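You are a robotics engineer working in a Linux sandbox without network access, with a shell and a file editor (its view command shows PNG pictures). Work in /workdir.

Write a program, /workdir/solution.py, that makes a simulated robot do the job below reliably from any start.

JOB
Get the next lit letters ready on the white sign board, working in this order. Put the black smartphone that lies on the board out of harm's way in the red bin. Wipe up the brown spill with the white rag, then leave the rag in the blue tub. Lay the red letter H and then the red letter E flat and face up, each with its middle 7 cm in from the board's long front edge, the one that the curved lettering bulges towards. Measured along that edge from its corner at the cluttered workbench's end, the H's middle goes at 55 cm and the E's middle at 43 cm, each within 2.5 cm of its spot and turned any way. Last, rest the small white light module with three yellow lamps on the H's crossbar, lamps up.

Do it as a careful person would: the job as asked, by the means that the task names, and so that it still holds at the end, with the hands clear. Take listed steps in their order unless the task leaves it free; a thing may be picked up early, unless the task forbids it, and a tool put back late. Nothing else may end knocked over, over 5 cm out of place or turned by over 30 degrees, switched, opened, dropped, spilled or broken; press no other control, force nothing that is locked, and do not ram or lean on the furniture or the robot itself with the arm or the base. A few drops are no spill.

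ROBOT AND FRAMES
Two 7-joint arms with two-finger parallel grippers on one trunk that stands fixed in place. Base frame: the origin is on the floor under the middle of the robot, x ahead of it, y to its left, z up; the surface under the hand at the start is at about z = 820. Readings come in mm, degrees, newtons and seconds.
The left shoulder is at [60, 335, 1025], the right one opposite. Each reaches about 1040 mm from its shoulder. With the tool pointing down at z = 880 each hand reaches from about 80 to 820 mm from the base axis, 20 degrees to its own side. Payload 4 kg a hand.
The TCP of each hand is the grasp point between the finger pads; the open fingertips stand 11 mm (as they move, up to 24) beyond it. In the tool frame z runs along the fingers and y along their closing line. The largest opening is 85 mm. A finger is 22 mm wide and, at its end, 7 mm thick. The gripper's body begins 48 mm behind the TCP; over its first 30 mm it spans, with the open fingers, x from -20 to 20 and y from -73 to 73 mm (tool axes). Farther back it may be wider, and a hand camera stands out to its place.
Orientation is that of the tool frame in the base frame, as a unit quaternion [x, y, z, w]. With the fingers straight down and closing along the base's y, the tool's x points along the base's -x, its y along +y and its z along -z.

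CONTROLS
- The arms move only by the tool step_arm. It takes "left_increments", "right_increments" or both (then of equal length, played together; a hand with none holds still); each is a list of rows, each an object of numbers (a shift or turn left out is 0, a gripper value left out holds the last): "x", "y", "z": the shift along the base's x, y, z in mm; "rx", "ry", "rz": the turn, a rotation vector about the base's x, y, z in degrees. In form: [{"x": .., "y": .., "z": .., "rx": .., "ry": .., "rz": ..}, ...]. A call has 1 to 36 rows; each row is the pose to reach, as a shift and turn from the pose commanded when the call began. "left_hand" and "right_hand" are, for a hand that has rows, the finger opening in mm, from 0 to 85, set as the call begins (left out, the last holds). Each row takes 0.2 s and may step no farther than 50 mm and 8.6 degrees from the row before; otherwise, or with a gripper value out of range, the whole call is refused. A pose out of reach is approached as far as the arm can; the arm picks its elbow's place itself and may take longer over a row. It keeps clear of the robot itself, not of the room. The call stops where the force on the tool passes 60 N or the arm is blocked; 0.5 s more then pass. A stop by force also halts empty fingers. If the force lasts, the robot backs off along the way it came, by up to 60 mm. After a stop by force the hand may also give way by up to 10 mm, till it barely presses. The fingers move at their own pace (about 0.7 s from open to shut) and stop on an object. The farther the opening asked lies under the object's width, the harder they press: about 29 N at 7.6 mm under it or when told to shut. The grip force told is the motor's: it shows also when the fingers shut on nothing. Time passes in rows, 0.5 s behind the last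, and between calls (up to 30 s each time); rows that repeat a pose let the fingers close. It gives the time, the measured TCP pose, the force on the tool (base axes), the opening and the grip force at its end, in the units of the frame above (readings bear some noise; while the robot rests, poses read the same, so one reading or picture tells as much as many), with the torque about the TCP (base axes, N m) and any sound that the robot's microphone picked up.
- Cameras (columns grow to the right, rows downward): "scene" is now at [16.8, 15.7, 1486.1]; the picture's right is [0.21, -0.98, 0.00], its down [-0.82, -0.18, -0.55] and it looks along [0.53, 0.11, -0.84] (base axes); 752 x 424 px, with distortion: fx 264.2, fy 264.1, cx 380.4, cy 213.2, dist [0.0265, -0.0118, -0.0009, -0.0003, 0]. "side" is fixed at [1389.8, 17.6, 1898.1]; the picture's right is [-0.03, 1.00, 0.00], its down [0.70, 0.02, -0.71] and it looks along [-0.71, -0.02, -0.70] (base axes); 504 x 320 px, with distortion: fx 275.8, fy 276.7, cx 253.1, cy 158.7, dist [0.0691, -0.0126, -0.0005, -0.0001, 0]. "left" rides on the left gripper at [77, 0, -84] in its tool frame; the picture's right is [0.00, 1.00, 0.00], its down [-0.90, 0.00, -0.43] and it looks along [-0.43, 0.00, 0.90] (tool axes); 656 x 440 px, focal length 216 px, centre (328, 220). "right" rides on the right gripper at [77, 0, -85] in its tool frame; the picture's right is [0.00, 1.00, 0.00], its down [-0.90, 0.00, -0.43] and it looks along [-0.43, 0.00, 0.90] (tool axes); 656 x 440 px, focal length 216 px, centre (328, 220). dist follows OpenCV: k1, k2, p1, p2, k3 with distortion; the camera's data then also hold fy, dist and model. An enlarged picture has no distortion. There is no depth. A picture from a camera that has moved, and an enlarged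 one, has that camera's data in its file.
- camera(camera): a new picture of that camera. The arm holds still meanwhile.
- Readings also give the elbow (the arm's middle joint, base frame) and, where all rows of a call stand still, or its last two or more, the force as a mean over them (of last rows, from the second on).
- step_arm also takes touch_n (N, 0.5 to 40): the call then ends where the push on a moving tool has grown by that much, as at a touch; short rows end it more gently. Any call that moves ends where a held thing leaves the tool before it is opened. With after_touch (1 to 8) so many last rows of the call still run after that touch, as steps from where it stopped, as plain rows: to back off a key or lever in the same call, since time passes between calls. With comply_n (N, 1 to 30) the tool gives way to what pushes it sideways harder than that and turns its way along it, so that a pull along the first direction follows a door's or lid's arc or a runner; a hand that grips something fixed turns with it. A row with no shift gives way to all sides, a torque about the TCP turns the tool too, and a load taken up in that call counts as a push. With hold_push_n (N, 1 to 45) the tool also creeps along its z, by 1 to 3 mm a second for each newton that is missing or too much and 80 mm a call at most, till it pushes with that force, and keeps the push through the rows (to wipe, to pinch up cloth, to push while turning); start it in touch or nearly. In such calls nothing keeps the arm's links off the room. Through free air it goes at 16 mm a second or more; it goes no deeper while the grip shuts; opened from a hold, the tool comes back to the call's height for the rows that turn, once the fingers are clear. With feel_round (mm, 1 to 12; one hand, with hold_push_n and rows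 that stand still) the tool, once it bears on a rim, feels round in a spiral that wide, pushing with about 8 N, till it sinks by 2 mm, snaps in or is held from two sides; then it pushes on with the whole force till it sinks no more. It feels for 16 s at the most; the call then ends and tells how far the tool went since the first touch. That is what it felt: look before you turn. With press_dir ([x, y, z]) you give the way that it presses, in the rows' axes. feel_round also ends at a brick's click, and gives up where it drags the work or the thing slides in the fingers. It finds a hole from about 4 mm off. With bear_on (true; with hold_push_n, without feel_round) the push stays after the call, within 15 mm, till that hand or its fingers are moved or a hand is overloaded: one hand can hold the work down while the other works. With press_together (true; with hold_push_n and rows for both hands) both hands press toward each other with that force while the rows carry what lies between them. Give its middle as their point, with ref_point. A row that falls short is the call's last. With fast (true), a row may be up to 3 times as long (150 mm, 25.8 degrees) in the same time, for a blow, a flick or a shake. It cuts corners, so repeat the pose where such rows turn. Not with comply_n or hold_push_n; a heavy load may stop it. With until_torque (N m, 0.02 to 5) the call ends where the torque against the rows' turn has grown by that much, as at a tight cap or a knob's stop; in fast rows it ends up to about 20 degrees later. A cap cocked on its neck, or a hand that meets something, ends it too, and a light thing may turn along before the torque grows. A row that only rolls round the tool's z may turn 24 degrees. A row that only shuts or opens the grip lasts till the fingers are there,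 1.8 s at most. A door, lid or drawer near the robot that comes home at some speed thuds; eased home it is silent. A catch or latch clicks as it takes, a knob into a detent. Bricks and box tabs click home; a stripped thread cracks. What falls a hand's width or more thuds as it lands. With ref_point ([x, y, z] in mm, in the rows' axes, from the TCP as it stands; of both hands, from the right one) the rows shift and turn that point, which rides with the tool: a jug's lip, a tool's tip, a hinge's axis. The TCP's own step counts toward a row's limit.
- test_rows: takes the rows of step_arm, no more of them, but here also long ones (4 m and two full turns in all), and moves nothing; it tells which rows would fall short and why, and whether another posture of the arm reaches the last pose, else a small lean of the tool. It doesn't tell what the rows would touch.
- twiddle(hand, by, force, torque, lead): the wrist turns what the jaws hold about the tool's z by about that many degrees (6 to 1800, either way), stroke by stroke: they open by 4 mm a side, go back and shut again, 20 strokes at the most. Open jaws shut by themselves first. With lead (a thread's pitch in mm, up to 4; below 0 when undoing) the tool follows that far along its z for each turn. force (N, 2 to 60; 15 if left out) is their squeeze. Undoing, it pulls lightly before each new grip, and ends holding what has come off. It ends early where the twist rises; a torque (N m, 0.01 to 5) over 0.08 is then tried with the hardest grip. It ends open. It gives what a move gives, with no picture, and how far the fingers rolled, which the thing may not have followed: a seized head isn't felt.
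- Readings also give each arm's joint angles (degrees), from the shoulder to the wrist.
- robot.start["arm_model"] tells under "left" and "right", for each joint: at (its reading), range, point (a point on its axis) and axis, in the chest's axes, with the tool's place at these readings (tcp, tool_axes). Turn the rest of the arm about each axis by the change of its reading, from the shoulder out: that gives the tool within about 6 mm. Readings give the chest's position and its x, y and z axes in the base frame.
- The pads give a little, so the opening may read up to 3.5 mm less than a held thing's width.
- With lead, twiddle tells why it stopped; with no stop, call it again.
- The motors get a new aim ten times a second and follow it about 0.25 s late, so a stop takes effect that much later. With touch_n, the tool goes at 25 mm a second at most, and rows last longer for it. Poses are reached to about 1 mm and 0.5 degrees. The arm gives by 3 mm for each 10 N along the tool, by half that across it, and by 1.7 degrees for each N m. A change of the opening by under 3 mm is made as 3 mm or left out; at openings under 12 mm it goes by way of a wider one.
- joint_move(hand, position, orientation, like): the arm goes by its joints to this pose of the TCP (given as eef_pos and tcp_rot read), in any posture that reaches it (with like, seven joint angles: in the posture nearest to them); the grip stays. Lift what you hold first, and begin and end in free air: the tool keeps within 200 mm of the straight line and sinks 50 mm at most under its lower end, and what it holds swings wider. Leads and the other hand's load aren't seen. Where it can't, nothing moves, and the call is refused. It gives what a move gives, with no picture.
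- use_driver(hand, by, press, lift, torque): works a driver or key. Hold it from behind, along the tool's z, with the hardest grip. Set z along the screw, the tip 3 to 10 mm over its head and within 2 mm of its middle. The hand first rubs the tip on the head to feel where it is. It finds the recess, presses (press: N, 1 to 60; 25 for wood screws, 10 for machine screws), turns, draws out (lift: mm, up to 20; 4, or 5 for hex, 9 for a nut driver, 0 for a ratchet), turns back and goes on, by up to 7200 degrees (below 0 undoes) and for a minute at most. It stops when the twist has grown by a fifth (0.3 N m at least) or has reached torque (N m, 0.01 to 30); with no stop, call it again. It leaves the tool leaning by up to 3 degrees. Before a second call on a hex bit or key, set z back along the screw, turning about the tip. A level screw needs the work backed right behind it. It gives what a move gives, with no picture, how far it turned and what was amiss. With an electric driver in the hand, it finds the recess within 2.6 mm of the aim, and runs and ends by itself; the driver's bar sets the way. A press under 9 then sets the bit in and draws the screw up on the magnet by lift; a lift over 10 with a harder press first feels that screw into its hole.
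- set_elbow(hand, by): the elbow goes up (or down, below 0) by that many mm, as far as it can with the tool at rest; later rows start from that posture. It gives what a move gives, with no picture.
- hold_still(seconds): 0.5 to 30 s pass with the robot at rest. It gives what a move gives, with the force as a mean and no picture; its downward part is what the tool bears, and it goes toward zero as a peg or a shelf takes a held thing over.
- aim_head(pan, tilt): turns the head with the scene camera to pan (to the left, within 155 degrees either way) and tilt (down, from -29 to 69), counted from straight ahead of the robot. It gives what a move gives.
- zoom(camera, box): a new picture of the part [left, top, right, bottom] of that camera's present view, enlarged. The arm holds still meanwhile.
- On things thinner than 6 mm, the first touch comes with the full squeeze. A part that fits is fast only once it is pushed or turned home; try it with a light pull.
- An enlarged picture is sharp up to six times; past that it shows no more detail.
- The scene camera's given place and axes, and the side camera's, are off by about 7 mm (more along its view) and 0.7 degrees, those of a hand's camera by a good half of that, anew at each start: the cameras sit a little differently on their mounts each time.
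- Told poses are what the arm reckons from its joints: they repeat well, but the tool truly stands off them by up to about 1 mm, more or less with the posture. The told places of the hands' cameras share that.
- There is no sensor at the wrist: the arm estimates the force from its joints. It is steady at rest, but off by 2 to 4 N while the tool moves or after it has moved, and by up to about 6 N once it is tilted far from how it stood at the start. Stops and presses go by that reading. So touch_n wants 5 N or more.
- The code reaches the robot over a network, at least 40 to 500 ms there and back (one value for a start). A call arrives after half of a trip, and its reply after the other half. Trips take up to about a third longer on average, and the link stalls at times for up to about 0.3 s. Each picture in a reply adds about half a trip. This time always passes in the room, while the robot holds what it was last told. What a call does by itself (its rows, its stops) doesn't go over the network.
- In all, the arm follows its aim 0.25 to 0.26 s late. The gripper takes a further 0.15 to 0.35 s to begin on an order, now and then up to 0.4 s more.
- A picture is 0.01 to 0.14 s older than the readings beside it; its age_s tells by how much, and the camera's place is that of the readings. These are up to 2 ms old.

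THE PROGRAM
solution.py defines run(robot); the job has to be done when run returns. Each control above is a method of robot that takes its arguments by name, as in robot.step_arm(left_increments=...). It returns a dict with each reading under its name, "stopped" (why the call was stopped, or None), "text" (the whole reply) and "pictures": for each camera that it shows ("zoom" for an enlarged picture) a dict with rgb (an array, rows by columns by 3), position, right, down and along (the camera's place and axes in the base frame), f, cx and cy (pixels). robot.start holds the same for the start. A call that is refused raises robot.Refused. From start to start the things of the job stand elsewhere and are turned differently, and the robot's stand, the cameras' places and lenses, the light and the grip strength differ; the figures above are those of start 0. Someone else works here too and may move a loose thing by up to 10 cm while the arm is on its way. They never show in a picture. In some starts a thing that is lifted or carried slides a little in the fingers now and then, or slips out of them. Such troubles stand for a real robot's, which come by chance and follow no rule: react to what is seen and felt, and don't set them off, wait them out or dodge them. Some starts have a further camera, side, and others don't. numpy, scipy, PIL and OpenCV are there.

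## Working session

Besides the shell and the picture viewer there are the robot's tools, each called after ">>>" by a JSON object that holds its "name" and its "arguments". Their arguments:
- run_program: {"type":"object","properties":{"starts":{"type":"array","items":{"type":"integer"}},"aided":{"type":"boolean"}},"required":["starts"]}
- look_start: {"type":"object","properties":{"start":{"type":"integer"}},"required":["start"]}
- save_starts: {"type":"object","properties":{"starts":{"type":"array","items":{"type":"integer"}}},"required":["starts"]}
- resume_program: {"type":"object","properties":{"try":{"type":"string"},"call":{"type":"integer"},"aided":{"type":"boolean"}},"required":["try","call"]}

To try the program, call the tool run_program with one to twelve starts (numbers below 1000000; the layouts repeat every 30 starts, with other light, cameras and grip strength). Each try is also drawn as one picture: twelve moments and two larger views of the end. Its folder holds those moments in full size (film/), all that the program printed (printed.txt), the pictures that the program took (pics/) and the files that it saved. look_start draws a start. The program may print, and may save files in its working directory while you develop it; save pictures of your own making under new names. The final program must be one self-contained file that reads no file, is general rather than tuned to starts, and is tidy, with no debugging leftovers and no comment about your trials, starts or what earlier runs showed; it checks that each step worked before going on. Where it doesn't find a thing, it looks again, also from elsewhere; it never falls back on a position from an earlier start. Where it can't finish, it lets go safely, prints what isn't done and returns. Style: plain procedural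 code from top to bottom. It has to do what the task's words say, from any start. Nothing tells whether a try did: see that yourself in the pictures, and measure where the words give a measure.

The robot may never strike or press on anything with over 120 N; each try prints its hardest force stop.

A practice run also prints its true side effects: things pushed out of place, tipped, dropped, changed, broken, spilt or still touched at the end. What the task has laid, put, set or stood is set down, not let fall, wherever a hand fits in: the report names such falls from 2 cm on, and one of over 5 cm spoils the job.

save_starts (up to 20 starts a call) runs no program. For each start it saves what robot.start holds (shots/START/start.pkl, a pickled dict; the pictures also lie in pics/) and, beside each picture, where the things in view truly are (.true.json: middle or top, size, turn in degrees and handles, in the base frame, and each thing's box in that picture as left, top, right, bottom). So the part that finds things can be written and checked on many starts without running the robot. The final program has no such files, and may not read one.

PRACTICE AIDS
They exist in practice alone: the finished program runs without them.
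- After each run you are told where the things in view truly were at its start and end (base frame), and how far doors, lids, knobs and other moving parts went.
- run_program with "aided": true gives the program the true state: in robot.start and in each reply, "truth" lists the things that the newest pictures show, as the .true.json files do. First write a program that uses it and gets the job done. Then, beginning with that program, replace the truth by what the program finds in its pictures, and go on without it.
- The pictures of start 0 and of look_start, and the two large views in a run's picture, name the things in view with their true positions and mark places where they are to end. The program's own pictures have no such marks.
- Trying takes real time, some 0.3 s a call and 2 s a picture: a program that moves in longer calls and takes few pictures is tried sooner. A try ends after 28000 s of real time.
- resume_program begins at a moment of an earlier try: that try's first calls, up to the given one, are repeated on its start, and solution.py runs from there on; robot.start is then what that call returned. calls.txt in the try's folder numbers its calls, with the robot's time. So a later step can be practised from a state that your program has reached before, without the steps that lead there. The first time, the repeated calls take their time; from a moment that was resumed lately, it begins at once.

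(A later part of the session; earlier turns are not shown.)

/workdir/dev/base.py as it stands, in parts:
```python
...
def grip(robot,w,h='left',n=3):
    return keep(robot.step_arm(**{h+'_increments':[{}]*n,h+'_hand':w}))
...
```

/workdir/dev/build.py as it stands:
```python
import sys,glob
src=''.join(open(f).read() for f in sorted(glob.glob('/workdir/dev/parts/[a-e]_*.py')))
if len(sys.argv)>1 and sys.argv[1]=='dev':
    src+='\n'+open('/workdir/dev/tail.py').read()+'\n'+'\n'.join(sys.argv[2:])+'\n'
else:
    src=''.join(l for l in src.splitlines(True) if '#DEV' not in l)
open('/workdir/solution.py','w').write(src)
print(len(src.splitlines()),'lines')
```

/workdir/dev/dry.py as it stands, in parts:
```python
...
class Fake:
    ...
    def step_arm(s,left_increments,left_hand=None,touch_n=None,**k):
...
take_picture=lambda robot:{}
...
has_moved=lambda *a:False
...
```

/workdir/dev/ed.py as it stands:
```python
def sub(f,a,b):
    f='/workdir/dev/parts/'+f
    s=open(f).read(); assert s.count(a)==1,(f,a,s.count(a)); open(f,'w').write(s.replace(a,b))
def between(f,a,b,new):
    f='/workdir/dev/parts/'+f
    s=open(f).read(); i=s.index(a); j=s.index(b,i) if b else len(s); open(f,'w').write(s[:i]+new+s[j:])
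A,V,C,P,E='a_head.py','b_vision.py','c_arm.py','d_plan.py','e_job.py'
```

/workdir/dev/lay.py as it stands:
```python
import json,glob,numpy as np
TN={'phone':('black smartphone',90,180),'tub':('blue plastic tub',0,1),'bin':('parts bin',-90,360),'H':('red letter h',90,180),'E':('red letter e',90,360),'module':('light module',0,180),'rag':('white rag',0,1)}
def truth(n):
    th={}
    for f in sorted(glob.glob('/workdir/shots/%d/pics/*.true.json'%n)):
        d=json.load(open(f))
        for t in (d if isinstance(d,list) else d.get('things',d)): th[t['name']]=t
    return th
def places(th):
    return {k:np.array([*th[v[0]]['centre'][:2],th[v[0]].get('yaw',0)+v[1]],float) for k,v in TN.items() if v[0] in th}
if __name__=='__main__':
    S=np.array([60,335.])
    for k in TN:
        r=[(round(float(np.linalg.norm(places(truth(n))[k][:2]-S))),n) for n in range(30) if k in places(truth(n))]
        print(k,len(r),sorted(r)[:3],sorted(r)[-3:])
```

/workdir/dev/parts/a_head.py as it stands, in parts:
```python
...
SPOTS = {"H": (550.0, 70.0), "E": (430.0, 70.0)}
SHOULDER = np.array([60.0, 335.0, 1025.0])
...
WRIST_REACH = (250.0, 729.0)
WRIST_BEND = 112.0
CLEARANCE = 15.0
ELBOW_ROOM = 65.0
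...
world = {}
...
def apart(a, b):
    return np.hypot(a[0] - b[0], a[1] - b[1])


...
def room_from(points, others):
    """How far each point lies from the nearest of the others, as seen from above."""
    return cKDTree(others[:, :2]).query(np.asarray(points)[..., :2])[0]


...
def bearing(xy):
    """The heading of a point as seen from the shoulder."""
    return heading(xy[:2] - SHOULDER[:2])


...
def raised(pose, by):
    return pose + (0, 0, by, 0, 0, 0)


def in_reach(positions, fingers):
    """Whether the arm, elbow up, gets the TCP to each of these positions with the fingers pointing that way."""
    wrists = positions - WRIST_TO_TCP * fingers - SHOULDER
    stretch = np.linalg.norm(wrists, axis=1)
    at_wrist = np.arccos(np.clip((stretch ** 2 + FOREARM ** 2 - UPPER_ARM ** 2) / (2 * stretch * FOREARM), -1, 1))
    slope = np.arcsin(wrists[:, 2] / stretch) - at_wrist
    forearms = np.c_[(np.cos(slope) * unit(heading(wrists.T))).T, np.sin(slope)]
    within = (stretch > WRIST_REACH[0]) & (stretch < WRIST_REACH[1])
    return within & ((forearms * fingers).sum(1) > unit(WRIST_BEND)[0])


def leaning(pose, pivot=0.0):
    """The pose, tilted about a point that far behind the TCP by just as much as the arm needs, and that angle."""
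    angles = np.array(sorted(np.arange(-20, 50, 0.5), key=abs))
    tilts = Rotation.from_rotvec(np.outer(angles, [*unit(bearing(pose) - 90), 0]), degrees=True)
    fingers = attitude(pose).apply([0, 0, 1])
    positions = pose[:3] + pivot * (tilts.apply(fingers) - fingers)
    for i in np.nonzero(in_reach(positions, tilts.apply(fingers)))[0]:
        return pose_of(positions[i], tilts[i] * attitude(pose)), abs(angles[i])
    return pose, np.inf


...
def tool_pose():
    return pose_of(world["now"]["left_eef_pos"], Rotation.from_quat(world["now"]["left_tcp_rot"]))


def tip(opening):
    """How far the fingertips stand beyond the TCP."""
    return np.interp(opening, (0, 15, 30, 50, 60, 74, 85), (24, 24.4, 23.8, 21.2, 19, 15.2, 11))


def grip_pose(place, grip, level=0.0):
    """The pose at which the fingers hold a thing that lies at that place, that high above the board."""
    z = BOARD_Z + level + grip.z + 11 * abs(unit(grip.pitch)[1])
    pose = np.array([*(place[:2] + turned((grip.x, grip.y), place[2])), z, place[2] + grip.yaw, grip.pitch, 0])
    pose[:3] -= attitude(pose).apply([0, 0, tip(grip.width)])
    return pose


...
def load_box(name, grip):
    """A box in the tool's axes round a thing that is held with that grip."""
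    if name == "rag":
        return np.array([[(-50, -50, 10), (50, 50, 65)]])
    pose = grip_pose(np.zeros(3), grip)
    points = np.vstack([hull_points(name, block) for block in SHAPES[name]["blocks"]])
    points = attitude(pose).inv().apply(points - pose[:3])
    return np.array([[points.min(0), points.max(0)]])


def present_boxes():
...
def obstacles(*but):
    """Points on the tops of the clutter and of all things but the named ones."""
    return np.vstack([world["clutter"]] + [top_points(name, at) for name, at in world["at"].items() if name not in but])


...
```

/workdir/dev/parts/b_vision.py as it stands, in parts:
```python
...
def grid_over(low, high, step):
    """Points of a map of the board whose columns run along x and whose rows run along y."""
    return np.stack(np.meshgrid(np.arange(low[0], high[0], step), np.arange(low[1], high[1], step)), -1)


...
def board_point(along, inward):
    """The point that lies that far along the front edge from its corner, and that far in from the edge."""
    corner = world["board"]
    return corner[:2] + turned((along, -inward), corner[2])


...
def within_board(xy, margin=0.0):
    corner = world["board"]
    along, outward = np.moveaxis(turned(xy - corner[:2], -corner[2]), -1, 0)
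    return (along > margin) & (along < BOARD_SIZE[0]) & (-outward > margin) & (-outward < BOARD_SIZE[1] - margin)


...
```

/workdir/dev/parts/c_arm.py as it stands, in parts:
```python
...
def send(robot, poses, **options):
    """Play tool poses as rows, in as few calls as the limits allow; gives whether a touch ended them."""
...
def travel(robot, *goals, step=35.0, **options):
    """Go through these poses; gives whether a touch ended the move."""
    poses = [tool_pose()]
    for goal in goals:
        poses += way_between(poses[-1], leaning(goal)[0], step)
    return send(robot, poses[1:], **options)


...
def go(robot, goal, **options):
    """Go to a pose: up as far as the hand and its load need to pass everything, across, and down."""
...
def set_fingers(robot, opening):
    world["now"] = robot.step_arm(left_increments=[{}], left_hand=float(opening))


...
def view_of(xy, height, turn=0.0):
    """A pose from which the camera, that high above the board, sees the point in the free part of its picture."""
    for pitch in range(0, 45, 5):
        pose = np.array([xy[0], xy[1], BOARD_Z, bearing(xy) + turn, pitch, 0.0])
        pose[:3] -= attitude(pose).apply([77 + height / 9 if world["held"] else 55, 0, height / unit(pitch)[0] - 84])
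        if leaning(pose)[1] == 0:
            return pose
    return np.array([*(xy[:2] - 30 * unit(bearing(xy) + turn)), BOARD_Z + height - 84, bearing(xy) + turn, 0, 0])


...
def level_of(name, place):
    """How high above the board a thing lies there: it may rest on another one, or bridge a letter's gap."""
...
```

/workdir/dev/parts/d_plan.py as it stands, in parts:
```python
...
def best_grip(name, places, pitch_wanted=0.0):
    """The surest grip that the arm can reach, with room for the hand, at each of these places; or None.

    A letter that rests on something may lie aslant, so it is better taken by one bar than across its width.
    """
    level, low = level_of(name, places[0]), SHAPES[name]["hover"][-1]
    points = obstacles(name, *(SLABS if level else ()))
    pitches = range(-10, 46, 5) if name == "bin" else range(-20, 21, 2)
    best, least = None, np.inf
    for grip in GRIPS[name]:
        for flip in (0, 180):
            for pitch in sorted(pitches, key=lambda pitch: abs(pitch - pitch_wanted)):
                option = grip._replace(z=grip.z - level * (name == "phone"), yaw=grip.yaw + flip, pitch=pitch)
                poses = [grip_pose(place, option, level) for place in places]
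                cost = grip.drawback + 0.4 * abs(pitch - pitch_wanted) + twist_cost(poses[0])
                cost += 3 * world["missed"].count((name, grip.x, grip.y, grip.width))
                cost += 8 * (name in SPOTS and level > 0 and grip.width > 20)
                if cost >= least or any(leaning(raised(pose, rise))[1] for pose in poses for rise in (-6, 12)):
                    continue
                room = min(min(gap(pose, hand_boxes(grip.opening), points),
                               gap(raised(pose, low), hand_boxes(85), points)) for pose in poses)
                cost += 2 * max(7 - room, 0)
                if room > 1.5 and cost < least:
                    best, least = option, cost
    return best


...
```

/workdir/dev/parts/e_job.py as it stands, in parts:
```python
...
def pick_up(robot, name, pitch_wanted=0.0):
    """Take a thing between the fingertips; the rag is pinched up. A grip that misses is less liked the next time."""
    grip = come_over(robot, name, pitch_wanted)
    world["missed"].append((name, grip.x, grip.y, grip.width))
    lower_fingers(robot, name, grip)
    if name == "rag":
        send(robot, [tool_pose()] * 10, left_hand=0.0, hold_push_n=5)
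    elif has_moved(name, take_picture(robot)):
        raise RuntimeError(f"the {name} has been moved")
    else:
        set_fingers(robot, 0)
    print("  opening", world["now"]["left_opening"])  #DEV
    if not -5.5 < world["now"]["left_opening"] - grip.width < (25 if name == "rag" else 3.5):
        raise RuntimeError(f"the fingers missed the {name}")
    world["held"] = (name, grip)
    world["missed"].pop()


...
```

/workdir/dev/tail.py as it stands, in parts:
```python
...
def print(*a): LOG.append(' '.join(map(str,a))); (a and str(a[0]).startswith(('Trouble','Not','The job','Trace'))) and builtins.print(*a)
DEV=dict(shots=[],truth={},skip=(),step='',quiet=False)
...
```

```bash
cd /workdir/dev; for f in ../runs/0[34]*/log.txt; do grep -A1 "^rag (" $f | grep opening; done | awk '{print $2}' | sort -n | tr '\n' ' '; echo; grep -A1 "moved? rag" ../runs/046_start50[36]/log.txt | grep opening
cat > t8.py <<'EOF'
import glob,numpy as np
exec(''.join(open(f).read() for f in sorted(glob.glob('parts/[a-e]_*.py'))))
world.update(held=None)
for xy in ((189,385),(160,335),(200,240),(160,700),(900,790)):
    print(xy,[np.round(view_of(np.array(xy,float),h,t)).astype(int)[[0,1,2,4]].tolist() for h,t in ((205,0),(285,60),(285,-60))])
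EOF
python3 t8.py; cat > fix12.py <<'EOF'
from ed import *
sub(C,"    for pitch in range(0, 45, 5):\n","    for pitch in sorted(range(-20, 45, 5), key=abs):\n")
sub(A,"(stretch < WRIST_REACH[1])\n","(stretch < WRIST_REACH[1]) & (wrists[:, 0] > WRIST_AHEAD)\n")
sub(A,"WRIST_BEND = 112.0\n","WRIST_AHEAD = 20.0\nWRIST_BEND = 112.0\n")
sub(A,"np.arange(-20, 50, 0.5)","np.arange(-30, 50, 0.5)")
sub(P,"else range(-20, 21, 2)","else range(-30, 21, 2)")
sub(E,'''    if name == "rag":
        send(robot, [tool_pose()] * 10, left_hand=0.0, hold_push_n=5)
    elif has_moved(name, take_picture(robot)):
        raise RuntimeError(f"the {name} has been moved")
    else:
        set_fingers(robot, 0)
    if not -5.5 < world["now"]["left_opening"] - grip.width < (25 if name == "rag" else 3.5):
''','''    if name != "rag" and has_moved(name, take_picture(robot)):
        raise RuntimeError(f"the {name} has been moved")
    if name == "rag" and not level_of(name, world["at"][name]):
        send(robot, [tool_pose()] * 10, left_hand=0.0, hold_push_n=5)
        spare = 25
    else:
        set_fingers(robot, 0)
        spare = 11 if name == "rag" else 3.5
    if not -5.5 < world["now"]["left_opening"] - grip.width < spare:
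''')
sub(E,'''    """Take a thing between the fingertips; the rag is pinched up. A grip that misses is less liked the next time."""''',
'''    """Take a thing between the fingertips. A grip that misses is less liked the next time.

    The rag is pinched up with a light push, unless something lies under it that the fingers must not catch.
    """''')
EOF
python3 fix12.py; python3 t8.py; python3 dry.py | grep -c -v "FAIL\|CRASH"; python3 dry.py 0 4 | grep "FAIL\|CRASH" | cut -c1-150
```

```text
3.9 4.0 4.0 4.4 4.4 4.4 4.5 5.6 5.6 6.0 6.1 6.4 6.4 6.4 6.4 6.4 6.8 6.8 6.8 6.8 7.0 7.0 7.2 7.2 7.2 7.2 7.2 7.2 7.5 7.5 7.6 7.6 7.8 7.8 8.0 8.0 8.1 
../runs/046_start503/log.txt-  opening 5.2
../runs/046_start506/log.txt-  opening 7.2
(189, 385) [[40, 327, 925, 40], [181, 331, 1021, 0], [146, 419, 1021, 0]]
(160, 335) [[20, 335, 925, 35], [132, 287, 1021, 0], [132, 383, 1021, 0]]
(200, 240) [[154, 271, 941, 0], [150, 216, 1021, 0], [204, 295, 1021, 0]]
(160, 700) [[145, 647, 941, 0], [199, 661, 1021, 0], [107, 686, 1021, 0]]
(900, 790) [[791, 731, 925, 30], [899, 760, 1021, 0], [874, 806, 1021, 0]]
(189, 385) [[148, 369, 946, -5], [181, 331, 1021, 0], [146, 419, 1021, 0]]
(160, 335) [[127, 335, 952, -10], [132, 287, 1021, 0], [132, 383, 1021, 0]]
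(200, 240) [[154, 271, 941, 0], [150, 216, 1021, 0], [204, 295, 1021, 0]]
(160, 700) [[145, 647, 941, 0], [199, 661, 1021, 0], [107, 686, 1021, 0]]
(900, 790) [[791, 731, 925, 30], [899, 760, 1021, 0], [874, 806, 1021, 0]]
30Traceback (most recent call last):
  File "/workdir/dev/fix12.py", line 7, in <module>
    sub(E,'''    if name == "rag":
    ~~~^^^^^^^^^^^^^^^^^^^^^^^^^^^
            send(robot, [tool_pose()] * 10, left_hand=0.0, hold_push_n=5)
            ^^^^^^^^^^^^^^^^^^^^^^^^^^^^^^^^^^^^^^^^^^^^^^^^^^^^^^^^^^^^^
    ...<13 lines>...
        if not -5.5 < world["now"]["left_opening"] - grip.width < spare:
        ^^^^^^^^^^^^^^^^^^^^^^^^^^^^^^^^^^^^^^^^^^^^^^^^^^^^^^^^^^^^^^^^
    ''')
    ^^^^
  File "/workdir/dev/ed.py", line 3, in sub
    s=open(f).read(); assert s.count(a)==1,(f,a,s.count(a)); open(f,'w').write(s.replace(a,b))
                             ^^^^^^^^^^^^^
AssertionError: ('/workdir/dev/parts/e_job.py', '    if name == "rag":\n        send(robot, [tool_pose()] * 10, left_hand=0.0, hold_push_n=5)\n    elif has_moved(name, take_picture(robot)):\n        raise RuntimeError(f"the {name} has been moved")\n    else:\n        set_fingers(robot, 0)\n    if not -5.5 < world["now"]["left_opening"] - grip.width < (25 if name == "rag" else 3.5):\n', 0)
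```

```bash
cd /workdir/dev; cat > fix13.py <<'EOF'
from ed import *
sub(E,'''    if name == "rag":
        send(robot, [tool_pose()] * 10, left_hand=0.0, hold_push_n=5)
    elif has_moved(name, take_picture(robot)):
''','''    if name == "rag" and not level_of(name, world["at"][name]):
        send(robot, [tool_pose()] * 10, left_hand=0.0, hold_push_n=5)
    elif name != "rag" and has_moved(name, take_picture(robot)):
''')
sub(E,'(25 if name == "rag" else 3.5)','(11 if name == "rag" else 3.5)')
sub(E,'''    """Take a thing between the fingertips; the rag is pinched up. A grip that misses is less liked the next time."""''',
'''    """Take a thing between the fingertips. A grip that misses is less liked the next time.

    The rag is pinched up with a light push, unless something lies under it that the fingers must not catch.
    """''')
EOF
python3 fix13.py; python3 dry.py | grep -c -v "FAIL\|CRASH"; python3 dry.py 0 4 > dry.out; grep -c . dry.out; grep "FAIL\|CRASH" dry.out | cut -c1-150
cat > hook7.py <<'EOF'
# drop the rag on the E, and the H and the module close to the shoulder, once each
def drop_at(robot,xy,height):
    name,grip=world['held']; DEV['done'].append(name); rng=DEV['rng']
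    at=np.array([*xy,bearing(xy)+rng.uniform(-30,30)-grip.yaw]); builtins.print('drop',name,'at',np.round(xy))
    go(robot,raised(leaning(grip_pose(at,grip,0),-tip(grip.width))[0],height))
    robot.step_arm(left_increments=[{}],left_hand=float(min(85,grip.width+(50 if name=='rag' else 12)))); world['now']=robot.step_arm(left_increments=[dict(z=20),dict(z=40)]); set_fingers(robot,0); travel(robot,raised(tool_pose(),3))
def near_shoulder(name,room,edge):
    pts=grid_over((100,150),(400,520),8.).reshape(-1,2); pts=pts[within_board(pts,edge)&(room_from(pts,obstacles(name))>room)]
    return min(pts,key=lambda p:apart(p,SHOULDER))
_set_down,_wipe=set_down,wipe
def set_down(robot,place,level=0.0):
    name=world['held'][0]
    if name=='H' and name not in DEV['done'] and apart(place,board_point(*SPOTS[name]))<5: drop_at(robot,near_shoulder('H',62,28),17)
    if name=='module' and level and name not in DEV['done']: drop_at(robot,near_shoulder('module',40,22),12)
    _set_down(robot,place,level)
def wipe(robot,*a):
    if 'rag' not in DEV['done']: drop_at(robot,world['at']['E'][:2]+DEV['rng'].uniform(-25,25,2),60)
    _wipe(robot,*a)
DEV['skip']=('bin','phone')
_r2=run
def run(robot): DEV['done']=[]; DEV['rng']=np.random.default_rng(int(robot.start['pictures']['left']['rgb'].sum())); _r2(robot)
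EOF
python3 build.py dev "$(cat hook7.py)"
```

```text
30
120
1523 lines
```

>>> {"name": "run_program", "arguments": {"starts": [500,507,509], "aided": true}}

```text
start 500: the program ran to its end; ended at 1001 s after 487 calls; force stops 0; side effects: rag was laid on the spill, not wiped over it; picture: runs/047_start500/film.png
truly, at the start (base frame, mm): black smartphone middle [596.0, 499.0, 825.0], turned 105.0 degrees; parts bin middle [650.0, 681.0, 882.0], turned -77.0 degrees; white rag middle [455.0, 248.0, 827.0], its own corners [[387.0, 243.0, 822.0], [408.0, 218.0, 821.0], [490.0, 191.0, 821.0], [458.0, 189.0, 827.0]], 52% lying open; blue plastic tub middle [643.0, 348.0, 843.0], turned 4.0 degrees; red letter h middle [244.0, 705.0, 825.0], turned -90.0 degrees; sign board top [540.0, 300.0, 820.0], turned -90.0 degrees; red letter e middle [192.0, 555.0, 825.0], turned -90.0 degrees; light module middle [328.0, 497.0, 823.0], turned 148.0 degrees; blue backing liner middle [435.0, 10.0, 829.0], its own corners [[362.0, 21.0, 826.0], [780.0, 146.0, 823.0], [780.0, 146.0, 829.0], [361.0, 17.0, 822.0]], 99% lying open; self-adhesive light strip middle [434.0, 10.0, 829.0], its own corners [[402.0, 5.0, 821.0], [781.0, 145.0, 823.0], [781.0, 145.0, 829.0], [401.0, 0.0, 821.0]], 98% lying open; curled blue liner scrap middle [305.0, -19.0, 834.0], its own corners [[338.0, -92.0, 837.0], [335.0, 11.0, 829.0], [339.0, 13.0, 827.0], [338.0, -87.0, 837.0]], 66% lying open
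truly, at the end (base frame, mm): black smartphone middle [596.0, 499.0, 825.0], turned 105.0 degrees; parts bin middle [650.0, 681.0, 882.0], turned -77.0 degrees; white rag middle [204.0, 520.0, 833.0], its own corners [[202.0, 455.0, 827.0], [227.0, 473.0, 821.0], [255.0, 554.0, 831.0], [255.0, 520.0, 831.0]], 42% lying open; blue plastic tub middle [643.0, 348.0, 843.0], turned 4.0 degrees; red letter h middle [244.0, 705.0, 825.0], turned -90.0 degrees; sign board top [540.0, 300.0, 820.0], turned -90.0 degrees; red letter e middle [192.0, 555.0, 825.0], turned -90.0 degrees; light module middle [265.0, 470.0, 823.0], turned -150.0 degrees; small black relay middle [604.0, -624.0, 814.0], turned -86.0 degrees
truly, parts that move: black smartphone side button slides from 0 (shut) to 1 (open) mm: -0 at the start, -0 to -0 on the way, -0 at the end
drop rag at [205. 533.]
Trouble: the rag is no longer in the fingers.
Trouble: the rag is nowhere to be seen.
Trouble: the rag is nowhere to be seen.
Trouble: the rag is nowhere to be seen.
Trouble: the rag is nowhere to be seen.
Trouble: the rag is nowhere to be seen.
Trouble: the rag is nowhere to be seen.
Trouble: the rag is nowhere to be seen.
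Trouble: the rag is nowhere to be seen.
Trouble: the rag is nowhere to be seen.
Not done: wipe up the spill; leave the rag in the tub; lay the H; lay the E; rest the module on the H.

start 507: the program ran to its end; ended at 469 s after 220 calls; force stops 0; side effects: none; picture: runs/047_start507/film.png
truly, at the start (base frame, mm): black smartphone middle [658.0, 430.0, 825.0], turned -146.0 degrees; parts bin middle [689.0, 723.0, 883.0], turned -163.0 degrees; white rag middle [505.0, 148.0, 827.0], its own corners [[437.0, 143.0, 822.0], [458.0, 118.0, 821.0], [540.0, 91.0, 821.0], [508.0, 89.0, 827.0]], 52% lying open; blue plastic tub middle [677.0, 200.0, 843.0], turned 134.0 degrees; red letter h middle [291.0, 579.0, 825.0], turned -90.0 degrees; sign board top [590.0, 200.0, 820.0], turned -90.0 degrees; red letter e middle [238.0, 455.0, 825.0], turned -90.0 degrees; light module middle [335.0, 256.0, 822.0], turned 47.0 degrees; curled blue liner scrap middle [355.0, -119.0, 834.0], its own corners [[388.0, -192.0, 837.0], [385.0, -89.0, 829.0], [389.0, -87.0, 827.0], [388.0, -187.0, 837.0]], 66% lying open; self-adhesive light strip middle [484.0, -90.0, 829.0], its own corners [[452.0, -95.0, 821.0], [831.0, 45.0, 823.0], [831.0, 45.0, 829.0], [451.0, -100.0, 821.0]], 98% lying open; blue backing liner middle [485.0, -90.0, 829.0], its own corners [[412.0, -79.0, 826.0], [830.0, 46.0, 823.0], [830.0, 46.0, 829.0], [411.0, -83.0, 822.0]], 99% lying open
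truly, at the end (base frame, mm): black smartphone middle [658.0, 430.0, 825.0], turned -146.0 degrees; parts bin middle [689.0, 723.0, 883.0], turned -163.0 degrees; white rag middle [672.0, 202.0, 837.0], its own corners [[625.0, 173.0, 843.0], [642.0, 174.0, 824.0], [703.0, 179.0, 824.0], [692.0, 171.0, 831.0]], 24% lying open; blue plastic tub middle [677.0, 200.0, 843.0], turned 134.0 degrees; red letter h middle [247.0, 139.0, 825.0], turned -140.0 degrees; sign board top [590.0, 200.0, 820.0], turned -90.0 degrees; red letter e middle [247.0, 19.0, 825.0], turned 110.0 degrees; light module middle [248.0, 139.0, 832.0], turned 40.0 degrees
truly, parts that move: black smartphone side button slides from 0 (shut) to 1 (open) mm: -0 at the start, -0 to -0 on the way, -0 at the end
drop rag at [238. 439.]
Trouble: the rag is no longer in the fingers.
drop H at [212. 334.]
Trouble: the H is no longer in the fingers.
Trouble: the E is no longer in the fingers.
drop module at [204. 334.]
Trouble: the module is no longer in the fingers.
The job is done.

start 509: the program ran to its end; ended at 385 s after 184 calls; force stops 0; side effects: none; picture: runs/047_start509/film.png
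truly, at the start (base frame, mm): black smartphone middle [642.0, 509.0, 825.0], turned 84.0 degrees; parts bin middle [671.0, 876.0, 883.0], turned 173.0 degrees; white rag middle [505.0, 298.0, 827.0], its own corners [[437.0, 293.0, 822.0], [458.0, 268.0, 821.0], [540.0, 241.0, 821.0], [508.0, 239.0, 827.0]], 52% lying open; blue plastic tub middle [670.0, 290.0, 843.0], turned -90.0 degrees; red letter h middle [263.0, 620.0, 825.0], turned -90.0 degrees; sign board top [590.0, 350.0, 820.0], turned -90.0 degrees; red letter e middle [221.0, 511.0, 825.0], turned -90.0 degrees; light module middle [218.0, 407.0, 822.0], turned -134.0 degrees; curled blue liner scrap middle [355.0, 31.0, 834.0], its own corners [[388.0, -42.0, 837.0], [385.0, 61.0, 829.0], [389.0, 63.0, 827.0], [388.0, -37.0, 837.0]], 66% lying open; blue backing liner middle [485.0, 60.0, 829.0], its own corners [[412.0, 71.0, 826.0], [830.0, 196.0, 823.0], [830.0, 196.0, 829.0], [411.0, 67.0, 822.0]], 99% lying open; self-adhesive light strip middle [484.0, 60.0, 829.0], its own corners [[452.0, 55.0, 821.0], [831.0, 195.0, 823.0], [831.0, 195.0, 829.0], [451.0, 50.0, 821.0]], 98% lying open
truly, at the end (base frame, mm): black smartphone middle [642.0, 509.0, 825.0], turned 84.0 degrees; parts bin middle [671.0, 876.0, 883.0], turned 173.0 degrees; white rag middle [656.0, 303.0, 837.0], its own corners [[617.0, 266.0, 849.0], [630.0, 263.0, 825.0], [685.0, 289.0, 829.0], [670.0, 268.0, 838.0]], 27% lying open; blue plastic tub middle [670.0, 290.0, 843.0], turned -90.0 degrees; red letter h middle [248.0, 290.0, 826.0], turned -100.0 degrees; sign board top [590.0, 350.0, 820.0], turned -90.0 degrees; red letter e middle [249.0, 169.0, 825.0], turned -130.0 degrees; light module middle [247.0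, 289.0, 833.0], turned 80.0 degrees
drop rag at [208. 512.]
Trouble: the rag is no longer in the fingers.
drop H at [212. 318.]
Trouble: the H is no longer in the fingers.
drop module at [204. 374.]
Trouble: the module is no longer in the fingers.
The job is done.
```

```bash
cd /workdir/dev; python3 build.py; wc /workdir/solution.py; awk 'length>120' /workdir/solution.py | wc -l; grep -n "DEV\|hook\|truth" /workdir/solution.py; python3 -m pyflakes /workdir/solution.py 2>&1 | head; ls /workdir
```

```text
1446 lines
 1446  8704 69944 /workdir/solution.py
0
python3.13: No module named pyflakes
dev
pics
runs
shots
solution.py
start0
```

```bash
sed -n 1,420p /workdir/solution.py
```

```text
"""Tidy the sign board and lay out the letters H and E and the light module, with the left arm and its camera.

Lengths are in mm and angles in degrees, in the base frame.
A place is (x, y, yaw) on the board. A pose of the tool is (x, y, z, yaw, pitch, roll): yaw is the heading of the
camera's side of the hand, and with pitch and roll 0 the fingers point straight down.
A step that goes wrong raises RuntimeError; the hand is then freed and the step is tried anew.
"""
from collections import namedtuple
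from functools import cache, partial

import cv2
import numpy as np
from scipy.optimize import least_squares
from scipy.spatial import cKDTree
from scipy.spatial.transform import Rotation

BOARD_Z = 820.0
BOARD_SIZE = (1400.0, 950.0)
THINGS = ("phone", "tub", "bin", "H", "E", "module", "rag")
SLABS = ("phone", "H", "E")
SPOTS = {"H": (550.0, 70.0), "E": (430.0, 70.0)}

SHOULDER = np.array([60.0, 335.0, 1025.0])
UPPER_ARM, FOREARM, WRIST_TO_TCP = 421.0, 314.0, 309.5
WRIST_REACH = (250.0, 729.0)
WRIST_AHEAD = 20.0
WRIST_BEND = 112.0
CLEARANCE = 15.0
ELBOW_ROOM = 65.0
RIGHT_HAND_ASIDE = (400, -560, 1200)
SURVEY = [(330, 720, 1090, 90, 10, 0), (430, 540, 1090, 75, 5, 0), (540, 520, 1180, 20, 35, 0),
          (520, 350, 1120, 0, 10, 0), (330, 320, 1000, 0, 0, 0), (380, 300, 1060, -90, 0, 0),
          (330, -60, 1150, -100, 30, 0)]

# Each thing is a set of upright blocks: middle x, y, half length, half width, corner radius, bottom, top.
# Its x axis runs along its long side. "marks" are the blocks that bear its colour, if not all do; "foot" scales the
# outline at the board; "turns" is the period of the outline, and "spin" the step between turns that look much alike;
# "least" is the merit from which it counts as seen; "leeway" is the shift from which it counts as moved;
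# "hover" gives the heights from which it is looked at as the hand comes down on it.
SHAPES = {
    "phone": dict(colour="black", turns=180, foot=1.0, least=0.65, leeway=8, hover=(130, 30),
                  blocks=[(0, 0, 77, 37, 11, 1, 9)], marks=[(0, 0, 74.5, 35.5, 11, 1, 9)]),
    "tub": dict(colour="blue", turns=10, foot=0.8, least=0.5, blocks=[(0, 0, 69, 69, 69, 0, 47)]),
    "bin": dict(colour="red", turns=360, spin=45, foot=0.955, least=0.6, leeway=9, hover=(50,),
                blocks=[(0, 0, 115, 74, 3, 0, 4), (113, 0, 2, 74, 0, 0, 68), (-113, 0, 2, 74, 0, 0, 125),
                        (-105, 0, 6, 70, 0, 100, 110), (0, 72, 115, 2, 0, 0, 125), (0, -72, 115, 2, 0, 0, 125),
                        (113, 69, 2, 5, 0, 0, 125), (113, -69, 2, 5, 0, 0, 125)]),
    "H": dict(colour="red", turns=180, foot=1.0, least=0.62, leeway=4, hover=(85, 25),
              blocks=[(0, 25, 50, 10, 0, 0, 10), (0, -25, 50, 10, 0, 0, 10), (0, 0, 10, 35, 0, 0, 10)]),
    "E": dict(colour="red", turns=360, foot=1.0, least=0.72, leeway=4, hover=(85, 25),
              blocks=[(0, 22, 50, 10.5, 0, 0, 10), (40, 0, 10, 32.5, 0, 0, 10), (-40, 0, 10, 32.5, 0, 0, 10),
                      (0, 4.5, 10, 28, 0, 0, 10)]),
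    "module": dict(colour="yellow", turns=180, foot=1.0, least=0.33, leeway=4, hover=(70, 25),
                   blocks=[(0, 0, 22, 7.5, 0, 0, 5)], marks=[(x, 0, 4, 4, 4, 5, 6) for x in (-13, 0, 13)]),
    "module's back": dict(colour="cream", turns=180, foot=1.0, least=0.62, blocks=[(0, 0, 22, 7.5, 0, 0, 5)]),
    "rag": dict(colour="cream", turns=10, foot=1.0, least=0.27, leeway=15, hover=(125, 50),
                blocks=[(0, 0, 50, 50, 50, 0, 25)], marks=[(0, 0, 52, 52, 52, 5, 12)]),
}

# Where the fingertips take a thing, in its own axes: the tool's yaw and pitch there, the width between the fingers,
# how far they open beforehand, and how much less sure this hold is than the best one.
# The phone is taken behind its middle, since its side button sits just ahead of it.
Grip = namedtuple("Grip", "x y z yaw width opening drawback pitch", defaults=(0, 0))
GRIPS = {
    "phone": [Grip(-8, 0, 0, 0, 74, 85), Grip(-22, 0, 0, 0, 74, 85, 3), Grip(-36, 0, 0, 0, 74, 85, 6)],
    "bin": [Grip(x, y, 103, 0, 4, 30, abs(x) / 40) for x in (-70, -35, 0, 35, 70) for y in (-72, 72)],
    "H": [Grip(0, 0, 0, 0, 70, 85), Grip(0, 0, 0, 90, 20, 44, 3)]
    + [Grip(x, y, 0, 0, 20, 36, 6) for x in (-28, 28) for y in (-25, 25)],
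    "E": [Grip(0, 4.5, 0, 0, 56, 76), Grip(0, -8, 0, 90, 20, 33, 3), Grip(40, -10, 0, 90, 20, 33, 6),
          Grip(-40, -10, 0, 90, 20, 33, 6)],
    "module": [Grip(0, 0, 0, 0, 15, 36), Grip(0, 0, 0, 90, 44, 62, 4)]
    + [Grip(x, 0, 0, 0, 15, 26, 5 + abs(x) / 4) for x in (-13, 0, 13)],
    "rag": [Grip(0, 0, 0, yaw, 7, 60) for yaw in range(0, 180, 30)],
}
# Taken by its ends with the first of these grips and set down with the second, the module is rolled a quarter turn.
ROLLING_GRIPS = (Grip(0, 2.3, 0, 90, 44, 60, pitch=55), Grip(0, 7, 0, 90, 44, 60, pitch=-35))

# What is known during a run; run() tells what its entries mean.
world = {}


# ---------------------------------------------------------------- geometry

def unit(angle):
    return np.array([np.cos(np.radians(angle)), np.sin(np.radians(angle))])


def heading(vector):
    return np.degrees(np.arctan2(vector[1], vector[0]))


def wrap(angle, period=360):
    return (angle + period / 2) % period - period / 2


def turned(xy, angle):
    c, s = unit(angle)
    return np.asarray(xy, float) @ np.array([[c, s], [-s, c]])


def apart(a, b):
    return np.hypot(a[0] - b[0], a[1] - b[1])


def ramp(value, low, high):
    return np.clip((value - low) / (high - low), 0, 1)


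def height_of(name):
    return max(block[6] for block in SHAPES[name]["blocks"])


def hull_points(name, block):
    """Points round the bottom and the top of one block of a thing, in the thing's own axes."""
    x, y, half_x, half_y, radius, bottom, top = block
    angles = np.radians(np.arange(7.5, 360, 15) if radius > 3 else np.arange(45, 360, 90))
    out = np.stack([np.cos(angles), np.sin(angles)], 1)
    ring = (x, y) + np.sign(out) * (half_x - radius, half_y - radius) + radius * out
    scales = np.interp([bottom, top], [0, height_of(name)], [SHAPES[name]["foot"], 1])
    return np.vstack([np.c_[ring * s, np.full(len(ring), BOARD_Z + z)] for s, z in zip(scales, (bottom, top))])


def placed(points, place):
    """Points given in a thing's own axes, in the base frame."""
    return np.c_[turned(points[:, :2], place[2]) + place[:2], points[:, 2:]]


def top_points(name, place):
    """Points all over the upper faces of a thing that stands at that place."""
    points = []
    for x, y, half_x, half_y, radius, _, top in SHAPES[name]["blocks"]:
        lines = [np.linspace(-half, half, int(half / 3) + 2) for half in (half_x, half_y)]
        face = np.stack(np.meshgrid(*lines), -1).reshape(-1, 2)
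        beyond = np.maximum(np.abs(face) - (half_x - radius, half_y - radius), 0)
        face = face[np.linalg.norm(beyond, axis=1) <= radius + 1]
        points.append(np.c_[face + (x, y), np.full(len(face), BOARD_Z + top)])
    return placed(np.vstack(points), place)


def room_from(points, others):
    """How far each point lies from the nearest of the others, as seen from above."""
    return cKDTree(others[:, :2]).query(np.asarray(points)[..., :2])[0]


def distance_to(name, points):
    """How near a thing comes to any of these points."""
    return room_from(points, top_points(name, world["at"][name])).min()


def bearing(xy):
    """The heading of a point as seen from the shoulder."""
    return heading(xy[:2] - SHOULDER[:2])


def attitude(pose):
    return Rotation.from_euler("ZYX", [pose[3], -pose[4], 180 + pose[5]], degrees=True)


def pose_of(position, rotation):
    yaw, pitch, roll = rotation.as_euler("ZYX", degrees=True)
    return np.array([*position, yaw, -pitch, wrap(roll - 180)])


def raised(pose, by):
    return pose + (0, 0, by, 0, 0, 0)


def in_reach(positions, fingers):
    """Whether the arm, elbow up, gets the TCP to each of these positions with the fingers pointing that way."""
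    wrists = positions - WRIST_TO_TCP * fingers - SHOULDER
    stretch = np.linalg.norm(wrists, axis=1)
    at_wrist = np.arccos(np.clip((stretch ** 2 + FOREARM ** 2 - UPPER_ARM ** 2) / (2 * stretch * FOREARM), -1, 1))
    slope = np.arcsin(wrists[:, 2] / stretch) - at_wrist
    forearms = np.c_[(np.cos(slope) * unit(heading(wrists.T))).T, np.sin(slope)]
    within = (stretch > WRIST_REACH[0]) & (stretch < WRIST_REACH[1]) & (wrists[:, 0] > WRIST_AHEAD)
    return within & ((forearms * fingers).sum(1) > unit(WRIST_BEND)[0])


def leaning(pose, pivot=0.0):
    """The pose, tilted about a point that far behind the TCP by just as much as the arm needs, and that angle."""
    angles = np.array(sorted(np.arange(-30, 50, 0.5), key=abs))
    tilts = Rotation.from_rotvec(np.outer(angles, [*unit(bearing(pose) - 90), 0]), degrees=True)
    fingers = attitude(pose).apply([0, 0, 1])
    positions = pose[:3] + pivot * (tilts.apply(fingers) - fingers)
    for i in np.nonzero(in_reach(positions, tilts.apply(fingers)))[0]:
        return pose_of(positions[i], tilts[i] * attitude(pose)), abs(angles[i])
    return pose, np.inf


# ---------------------------------------------------------------- the hand

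def tool_pose():
    return pose_of(world["now"]["left_eef_pos"], Rotation.from_quat(world["now"]["left_tcp_rot"]))


def tip(opening):
    """How far the fingertips stand beyond the TCP."""
    return np.interp(opening, (0, 15, 30, 50, 60, 74, 85), (24, 24.4, 23.8, 21.2, 19, 15.2, 11))


def grip_pose(place, grip, level=0.0):
    """The pose at which the fingers hold a thing that lies at that place, that high above the board."""
    z = BOARD_Z + level + grip.z + 11 * abs(unit(grip.pitch)[1])
    pose = np.array([*(place[:2] + turned((grip.x, grip.y), place[2])), z, place[2] + grip.yaw, grip.pitch, 0])
    pose[:3] -= attitude(pose).apply([0, 0, tip(grip.width)])
    return pose


def hand_boxes(opening):
    """Boxes (low and high corner, in the tool's axes) round the fingers, their links, knuckles, camera and wrist."""
    half, end, wide = opening / 2, tip(opening), 63 + opening / 8.5
    return np.array([[(-11, half, -40), (11, half + 7, end)], [(-11, -half - 7, -40), (11, -half, end)],
                     [(-14, half, -40), (14, half + 26, end - 34)], [(-14, -half - 26, -40), (14, -half, end - 34)],
                     [(-20, -wide, -90), (20, wide, -35)], [(35, -22, -150), (106, 22, -75)],
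                     [(-65, -45, -310), (45, 45, -100)]])


def load_box(name, grip):
    """A box in the tool's axes round a thing that is held with that grip."""
    if name == "rag":
        return np.array([[(-50, -50, 10), (50, 50, 65)]])
    pose = grip_pose(np.zeros(3), grip)
    points = np.vstack([hull_points(name, block) for block in SHAPES[name]["blocks"]])
    points = attitude(pose).inv().apply(points - pose[:3])
    return np.array([[points.min(0), points.max(0)]])


def present_boxes():
    """Boxes round the hand as it is now, with the one round its load first."""
    hand = hand_boxes(world["now"]["left_opening"])
    return np.vstack([load_box(*world["held"]), hand]) if world["held"] else hand


def obstacles(*but):
    """Points on the tops of the clutter and of all things but the named ones."""
    return np.vstack([world["clutter"]] + [top_points(name, at) for name, at in world["at"].items() if name not in but])


def gap(pose, boxes, points):
    """The least distance between boxes that ride on the tool and the points."""
    points = points[np.abs(points[:, :2] - pose[:2]).max(1) < 200]
    local = attitude(pose).inv().apply(points - pose[:3]) if len(points) else points
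    outside = np.maximum(boxes[:, :1] - local, local - boxes[:, 1:])
    return np.linalg.norm(np.maximum(outside, 0), axis=2).min(initial=50)

# ---------------------------------------------------------------- pictures

def unhidden(picture, pose, boxes):
    """The part of a hand camera picture that the boxes, which ride on the tool, do not hide."""
    valid = np.ones(picture["rgb"].shape[:2], np.uint8)
    for box in boxes:
        corners = attitude(pose).apply(np.stack(np.meshgrid(*box.T), -1).reshape(-1, 3)) + pose[:3]
        cv2.fillConvexPoly(valid, cv2.convexHull(project(picture, corners).astype(np.int32)), 0)
    valid[320:] = 0
    return cv2.erode(valid, np.ones((15, 15))).astype(np.float32)


def prepare(picture, valid):
    """Split a hand camera picture into soft colour maps, judged against the white of the board."""
    rgb = picture["rgb"].astype(np.float32)
    clear = rgb[valid > 0]
    lightness = clear.min(1)
    white = np.median(clear[lightness > 0.6 * np.percentile(lightness, 90)], axis=0)
    r, g, b = np.moveaxis(cv2.GaussianBlur(rgb, (0, 0), 0.8) / white.astype(np.float32) + 0.04, 2, 0)
    redness, warmth = np.log(r / g), np.log((r + g) / (2 * b))
    brown = ramp(np.log(g / b), 0.2, 0.35) * ramp(redness, 0.08, 0.16)
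    red = ramp(redness, 0.2, 0.45) * (1 - brown)
    scarlet = red * ramp(np.log(g / b), -0.25, -0.1)
    blue = ramp(cv2.GaussianBlur(warmth, (0, 0), 1.5), -0.05, -0.12) * ramp(g, 0.7, 0.5)
    solid = np.maximum(ramp(g, 0.55, 0.35), red)
    tint = cv2.GaussianBlur(np.clip(warmth, -0.06, 0.12) * (1 - solid) * valid, (0, 0), 1.5)
    coarse = cv2.resize((128 + 1000 * tint[:250]).astype(np.uint8), None, fx=0.1, fy=0.1, interpolation=cv2.INTER_AREA)
    backdrop = cv2.medianBlur(cv2.copyMakeBorder(coarse, 15, 34, 15, 15, cv2.BORDER_REFLECT), 31)[15:-15, 15:-15]
    tint -= (cv2.resize(backdrop.astype(np.float32), tint.shape[::-1]) - 127.5) / 1000
    return dict(
        picture, valid=valid, solid=solid, red=red, brown=brown, blue=blue, warmth=warmth, light=g, tint=tint,
        black=cv2.morphologyEx(solid * (1 - np.maximum(brown, scarlet)), cv2.MORPH_CLOSE, np.ones((5, 5))),
        yellow=ramp(warmth, 0.1, 0.3) * ramp(redness, 0.2, 0.1) * (1 - solid),
        cream=ramp(tint, 0.01, 0.03) * (1 - solid))


def camera_of(picture, mount=None):
    """Place and axes (right, down, along as columns) of the camera, with the error of its mount taken out."""
    mount = world["mount"] if mount is None else mount
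    axes = np.array([picture["right"], picture["down"], picture["along"]], float).T
    return picture["position"] + axes @ mount[:3], axes @ Rotation.from_rotvec(mount[3:], degrees=True).as_matrix()


def project(picture, points):
    """The pixels at which these points of the base frame appear."""
    position, axes = camera_of(picture)
    seen = (points - position) @ axes
    pixels = picture["f"] * seen[..., :2] / np.maximum(seen[..., 2:], 1e-3) + (picture["cx"], picture["cy"]) - 0.5
    return np.clip(pixels, -1e4, 1e4)


def on_board(picture, pixels, mount=None):
    """The points of the board that these pixels show."""
    position, axes = camera_of(picture, mount)
    rays = np.c_[(pixels + 0.5 - (picture["cx"], picture["cy"])) / picture["f"], np.ones(len(pixels))] @ axes.T
    return (position + rays * (BOARD_Z - position[2]) / rays[:, 2:])[:, :2]


def grid_over(low, high, step):
    """Points of a map of the board whose columns run along x and whose rows run along y."""
    return np.stack(np.meshgrid(np.arange(low[0], high[0], step), np.arange(low[1], high[1], step)), -1)


def top_view(picture, layers, grid, height=0.0):
    """The named colour maps as seen from straight above, on the level of that height; 0 where nothing is seen."""
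    points = np.dstack([grid, np.full(grid.shape[:2], BOARD_Z + height)])
    pixels = project(picture, points).astype(np.float32)
    return [cv2.remap(picture[layer] * picture["valid"], pixels, None, cv2.INTER_LINEAR) for layer in layers]


def fused_view(pictures, layer, grid, height=0.0):
    """The mean of a colour map over several pictures, in which the nearer ones count more, and where it is known."""
    total, weights = 0, 0
    for picture in pictures:
        colour, valid = top_view(picture, (layer, "valid"), grid, height)
        position = camera_of(picture)[0]
        weight = (((grid - position[:2]) ** 2).sum(2) / 1e5 + (position[2] - BOARD_Z) ** 2 / 1e5) ** -2
        total, weights = total + weight * colour, weights + weight * valid
    return (total / np.maximum(weights, 1e-9)).astype(np.float32), weights > 0


def match_lettering(first, second, step, reach):
    """Pairs of grid indices at which two top views show the same bit of lettering."""
    (image_a, mask_a), (image_b, mask_b) = first, second
    corners = cv2.goodFeaturesToTrack(image_a, 60, 0.05, 14, mask=mask_a & mask_b, blockSize=15)
    half, search = 16, int(reach / step)
    wide = half + search
    pairs = []
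    for u, v in [] if corners is None else corners[:, 0].astype(int):
        if min(u, v) < wide or v + wide >= image_a.shape[0] or u + wide >= image_a.shape[1]:
            continue
        score = cv2.matchTemplate(image_b[v - wide:v + wide + 1, u - wide:u + wide + 1],
                                  image_a[v - half:v + half + 1, u - half:u + half + 1], cv2.TM_CCOEFF_NORMED)
        _, best, _, (c, r) = cv2.minMaxLoc(score)
        if best > 0.7 and 0 < min(c, r) and max(c, r) < 2 * search:
            before, after = np.array([score[r, c - 1], score[r - 1, c]]), np.array([score[r, c + 1], score[r + 1, c]])
            fine = 0.5 * (before - after) / (before + after - 2 * best - 1e-9)
            pairs.append([(u, v), np.array([u + c, v + r]) - search + fine])
    return np.array(pairs, float).reshape(-1, 2, 2)


def calibrate(pictures):
    """Find how the camera truly sits on the hand: the lettering must lie at the same place in all pictures."""
    step, low = 1.25, np.array([100.0, -300.0])
    grid = grid_over(low, (1000, 1000), step)
    world["mount"] = np.zeros(6)
    for reach in (20, 5):
        views = []
        for picture in pictures:
            paper = cv2.morphologyEx(1 - picture["solid"], cv2.MORPH_CLOSE, np.ones((5, 5))) > 0.5
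            flat = cv2.erode((paper & (np.abs(cv2.blur(picture["warmth"], (7, 7))) < 0.05)).astype(np.float32), None)
            ink, usable = top_view(dict(picture, flat=flat), ("light", "flat"), grid)
            position = camera_of(picture)[0]
            usable = (usable > 0.9) & (np.linalg.norm(grid - position[:2], axis=2) < 1.2 * (position[2] - BOARD_Z))
            ink = (ink / (cv2.GaussianBlur(ink, (0, 0), 4) + 0.01) - 1) * usable
            views.append((cv2.GaussianBlur(ink, (0, 0), 1.2), cv2.erode(usable.astype(np.uint8), np.ones((25, 25)))))
        matches = []
        for i, first in enumerate(pictures):
            for j, second in enumerate(pictures[:i]):
                pairs = low + step * match_lettering(views[i], views[j], step, reach)
                level = np.full(len(pairs), BOARD_Z)
                matches.append((first, project(first, np.c_[pairs[:, 0], level]),
                                second, project(second, np.c_[pairs[:, 1], level])))

        def misfit(mount):
            gaps = [(on_board(a, at_a, mount) - on_board(b, at_b, mount)).ravel() for a, at_a, b, at_b in matches]
            return np.concatenate(gaps + [mount / (10, 10, 16, 1.2, 1.2, 1.2)])

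        result = least_squares(misfit, world["mount"], loss="soft_l1" if reach > 5 else "cauchy", f_scale=0.5)
        world["mount"] = result.x
    return len(result.fun) > 60 and np.median(np.abs(result.fun)) < 1.0


def straight_line(points):
    """A point and the direction of the line on which most of the points lie, and how many these are."""
    count = len(points)
    best = np.zeros(count, bool)
    for i in range(0, count - count // 4, 3):
        across = turned(points[i + count // 4] - points[i], 90)
        near = np.abs((points - points[i]) @ across) < 2.5 * np.linalg.norm(across)
        best = near if near.sum() > best.sum() else best
    if best.sum() < 2:
        return np.zeros(2), np.zeros(2), 0
    middle = points[best].mean(0)
    return middle, np.linalg.svd(points[best] - middle, full_matrices=False)[2][0], best.sum()


def find_board(pictures):
    """The corner of the board at the workbench's end and the heading of its front edge from there, or None."""
    grid = grid_over((20, -650), (500, 700), 1.5)
    light, known = fused_view(pictures, "light", grid)
    white = cv2.morphologyEx((light > 0.6).astype(np.uint8), cv2.MORPH_OPEN, np.ones((9, 9)))
    _, labels, stats, _ = cv2.connectedComponentsWithStats(white)
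    if len(stats) < 2:
        return None
    board = labels == 1 + np.argmax(stats[1:, cv2.CC_STAT_AREA])
    rows, columns = np.nonzero(board.any(1))[0], board.argmax(1)
    rows = rows[known[rows, np.maximum(columns[rows] - 5, 0)]]
    front, along, on_front = straight_line(grid[rows, columns[rows]])
    columns, rows = np.nonzero(board.any(0))[0], board.argmax(0)
    columns = columns[known[np.maximum(rows[columns] - 5, 0), columns]]
    along = along * np.sign(along[1])
    side = grid[rows[columns], columns]
    depth = (side - front) @ turned(along, -90)
    end, inward, on_end = straight_line(side[(depth > 8) & (depth < 150)])
    if on_front < 200 or on_end < 40 or abs(inward @ along) > 0.5:
        return None
    run = np.linalg.solve(np.c_[along, inward], end - front)[0]
    return np.array([*(front + run * along), heading(along)])


def board_point(along, inward):
    """The point that lies that far along the front edge from its corner, and that far in from the edge."""
    corner = world["board"]
    return corner[:2] + turned((along, -inward), corner[2])
```

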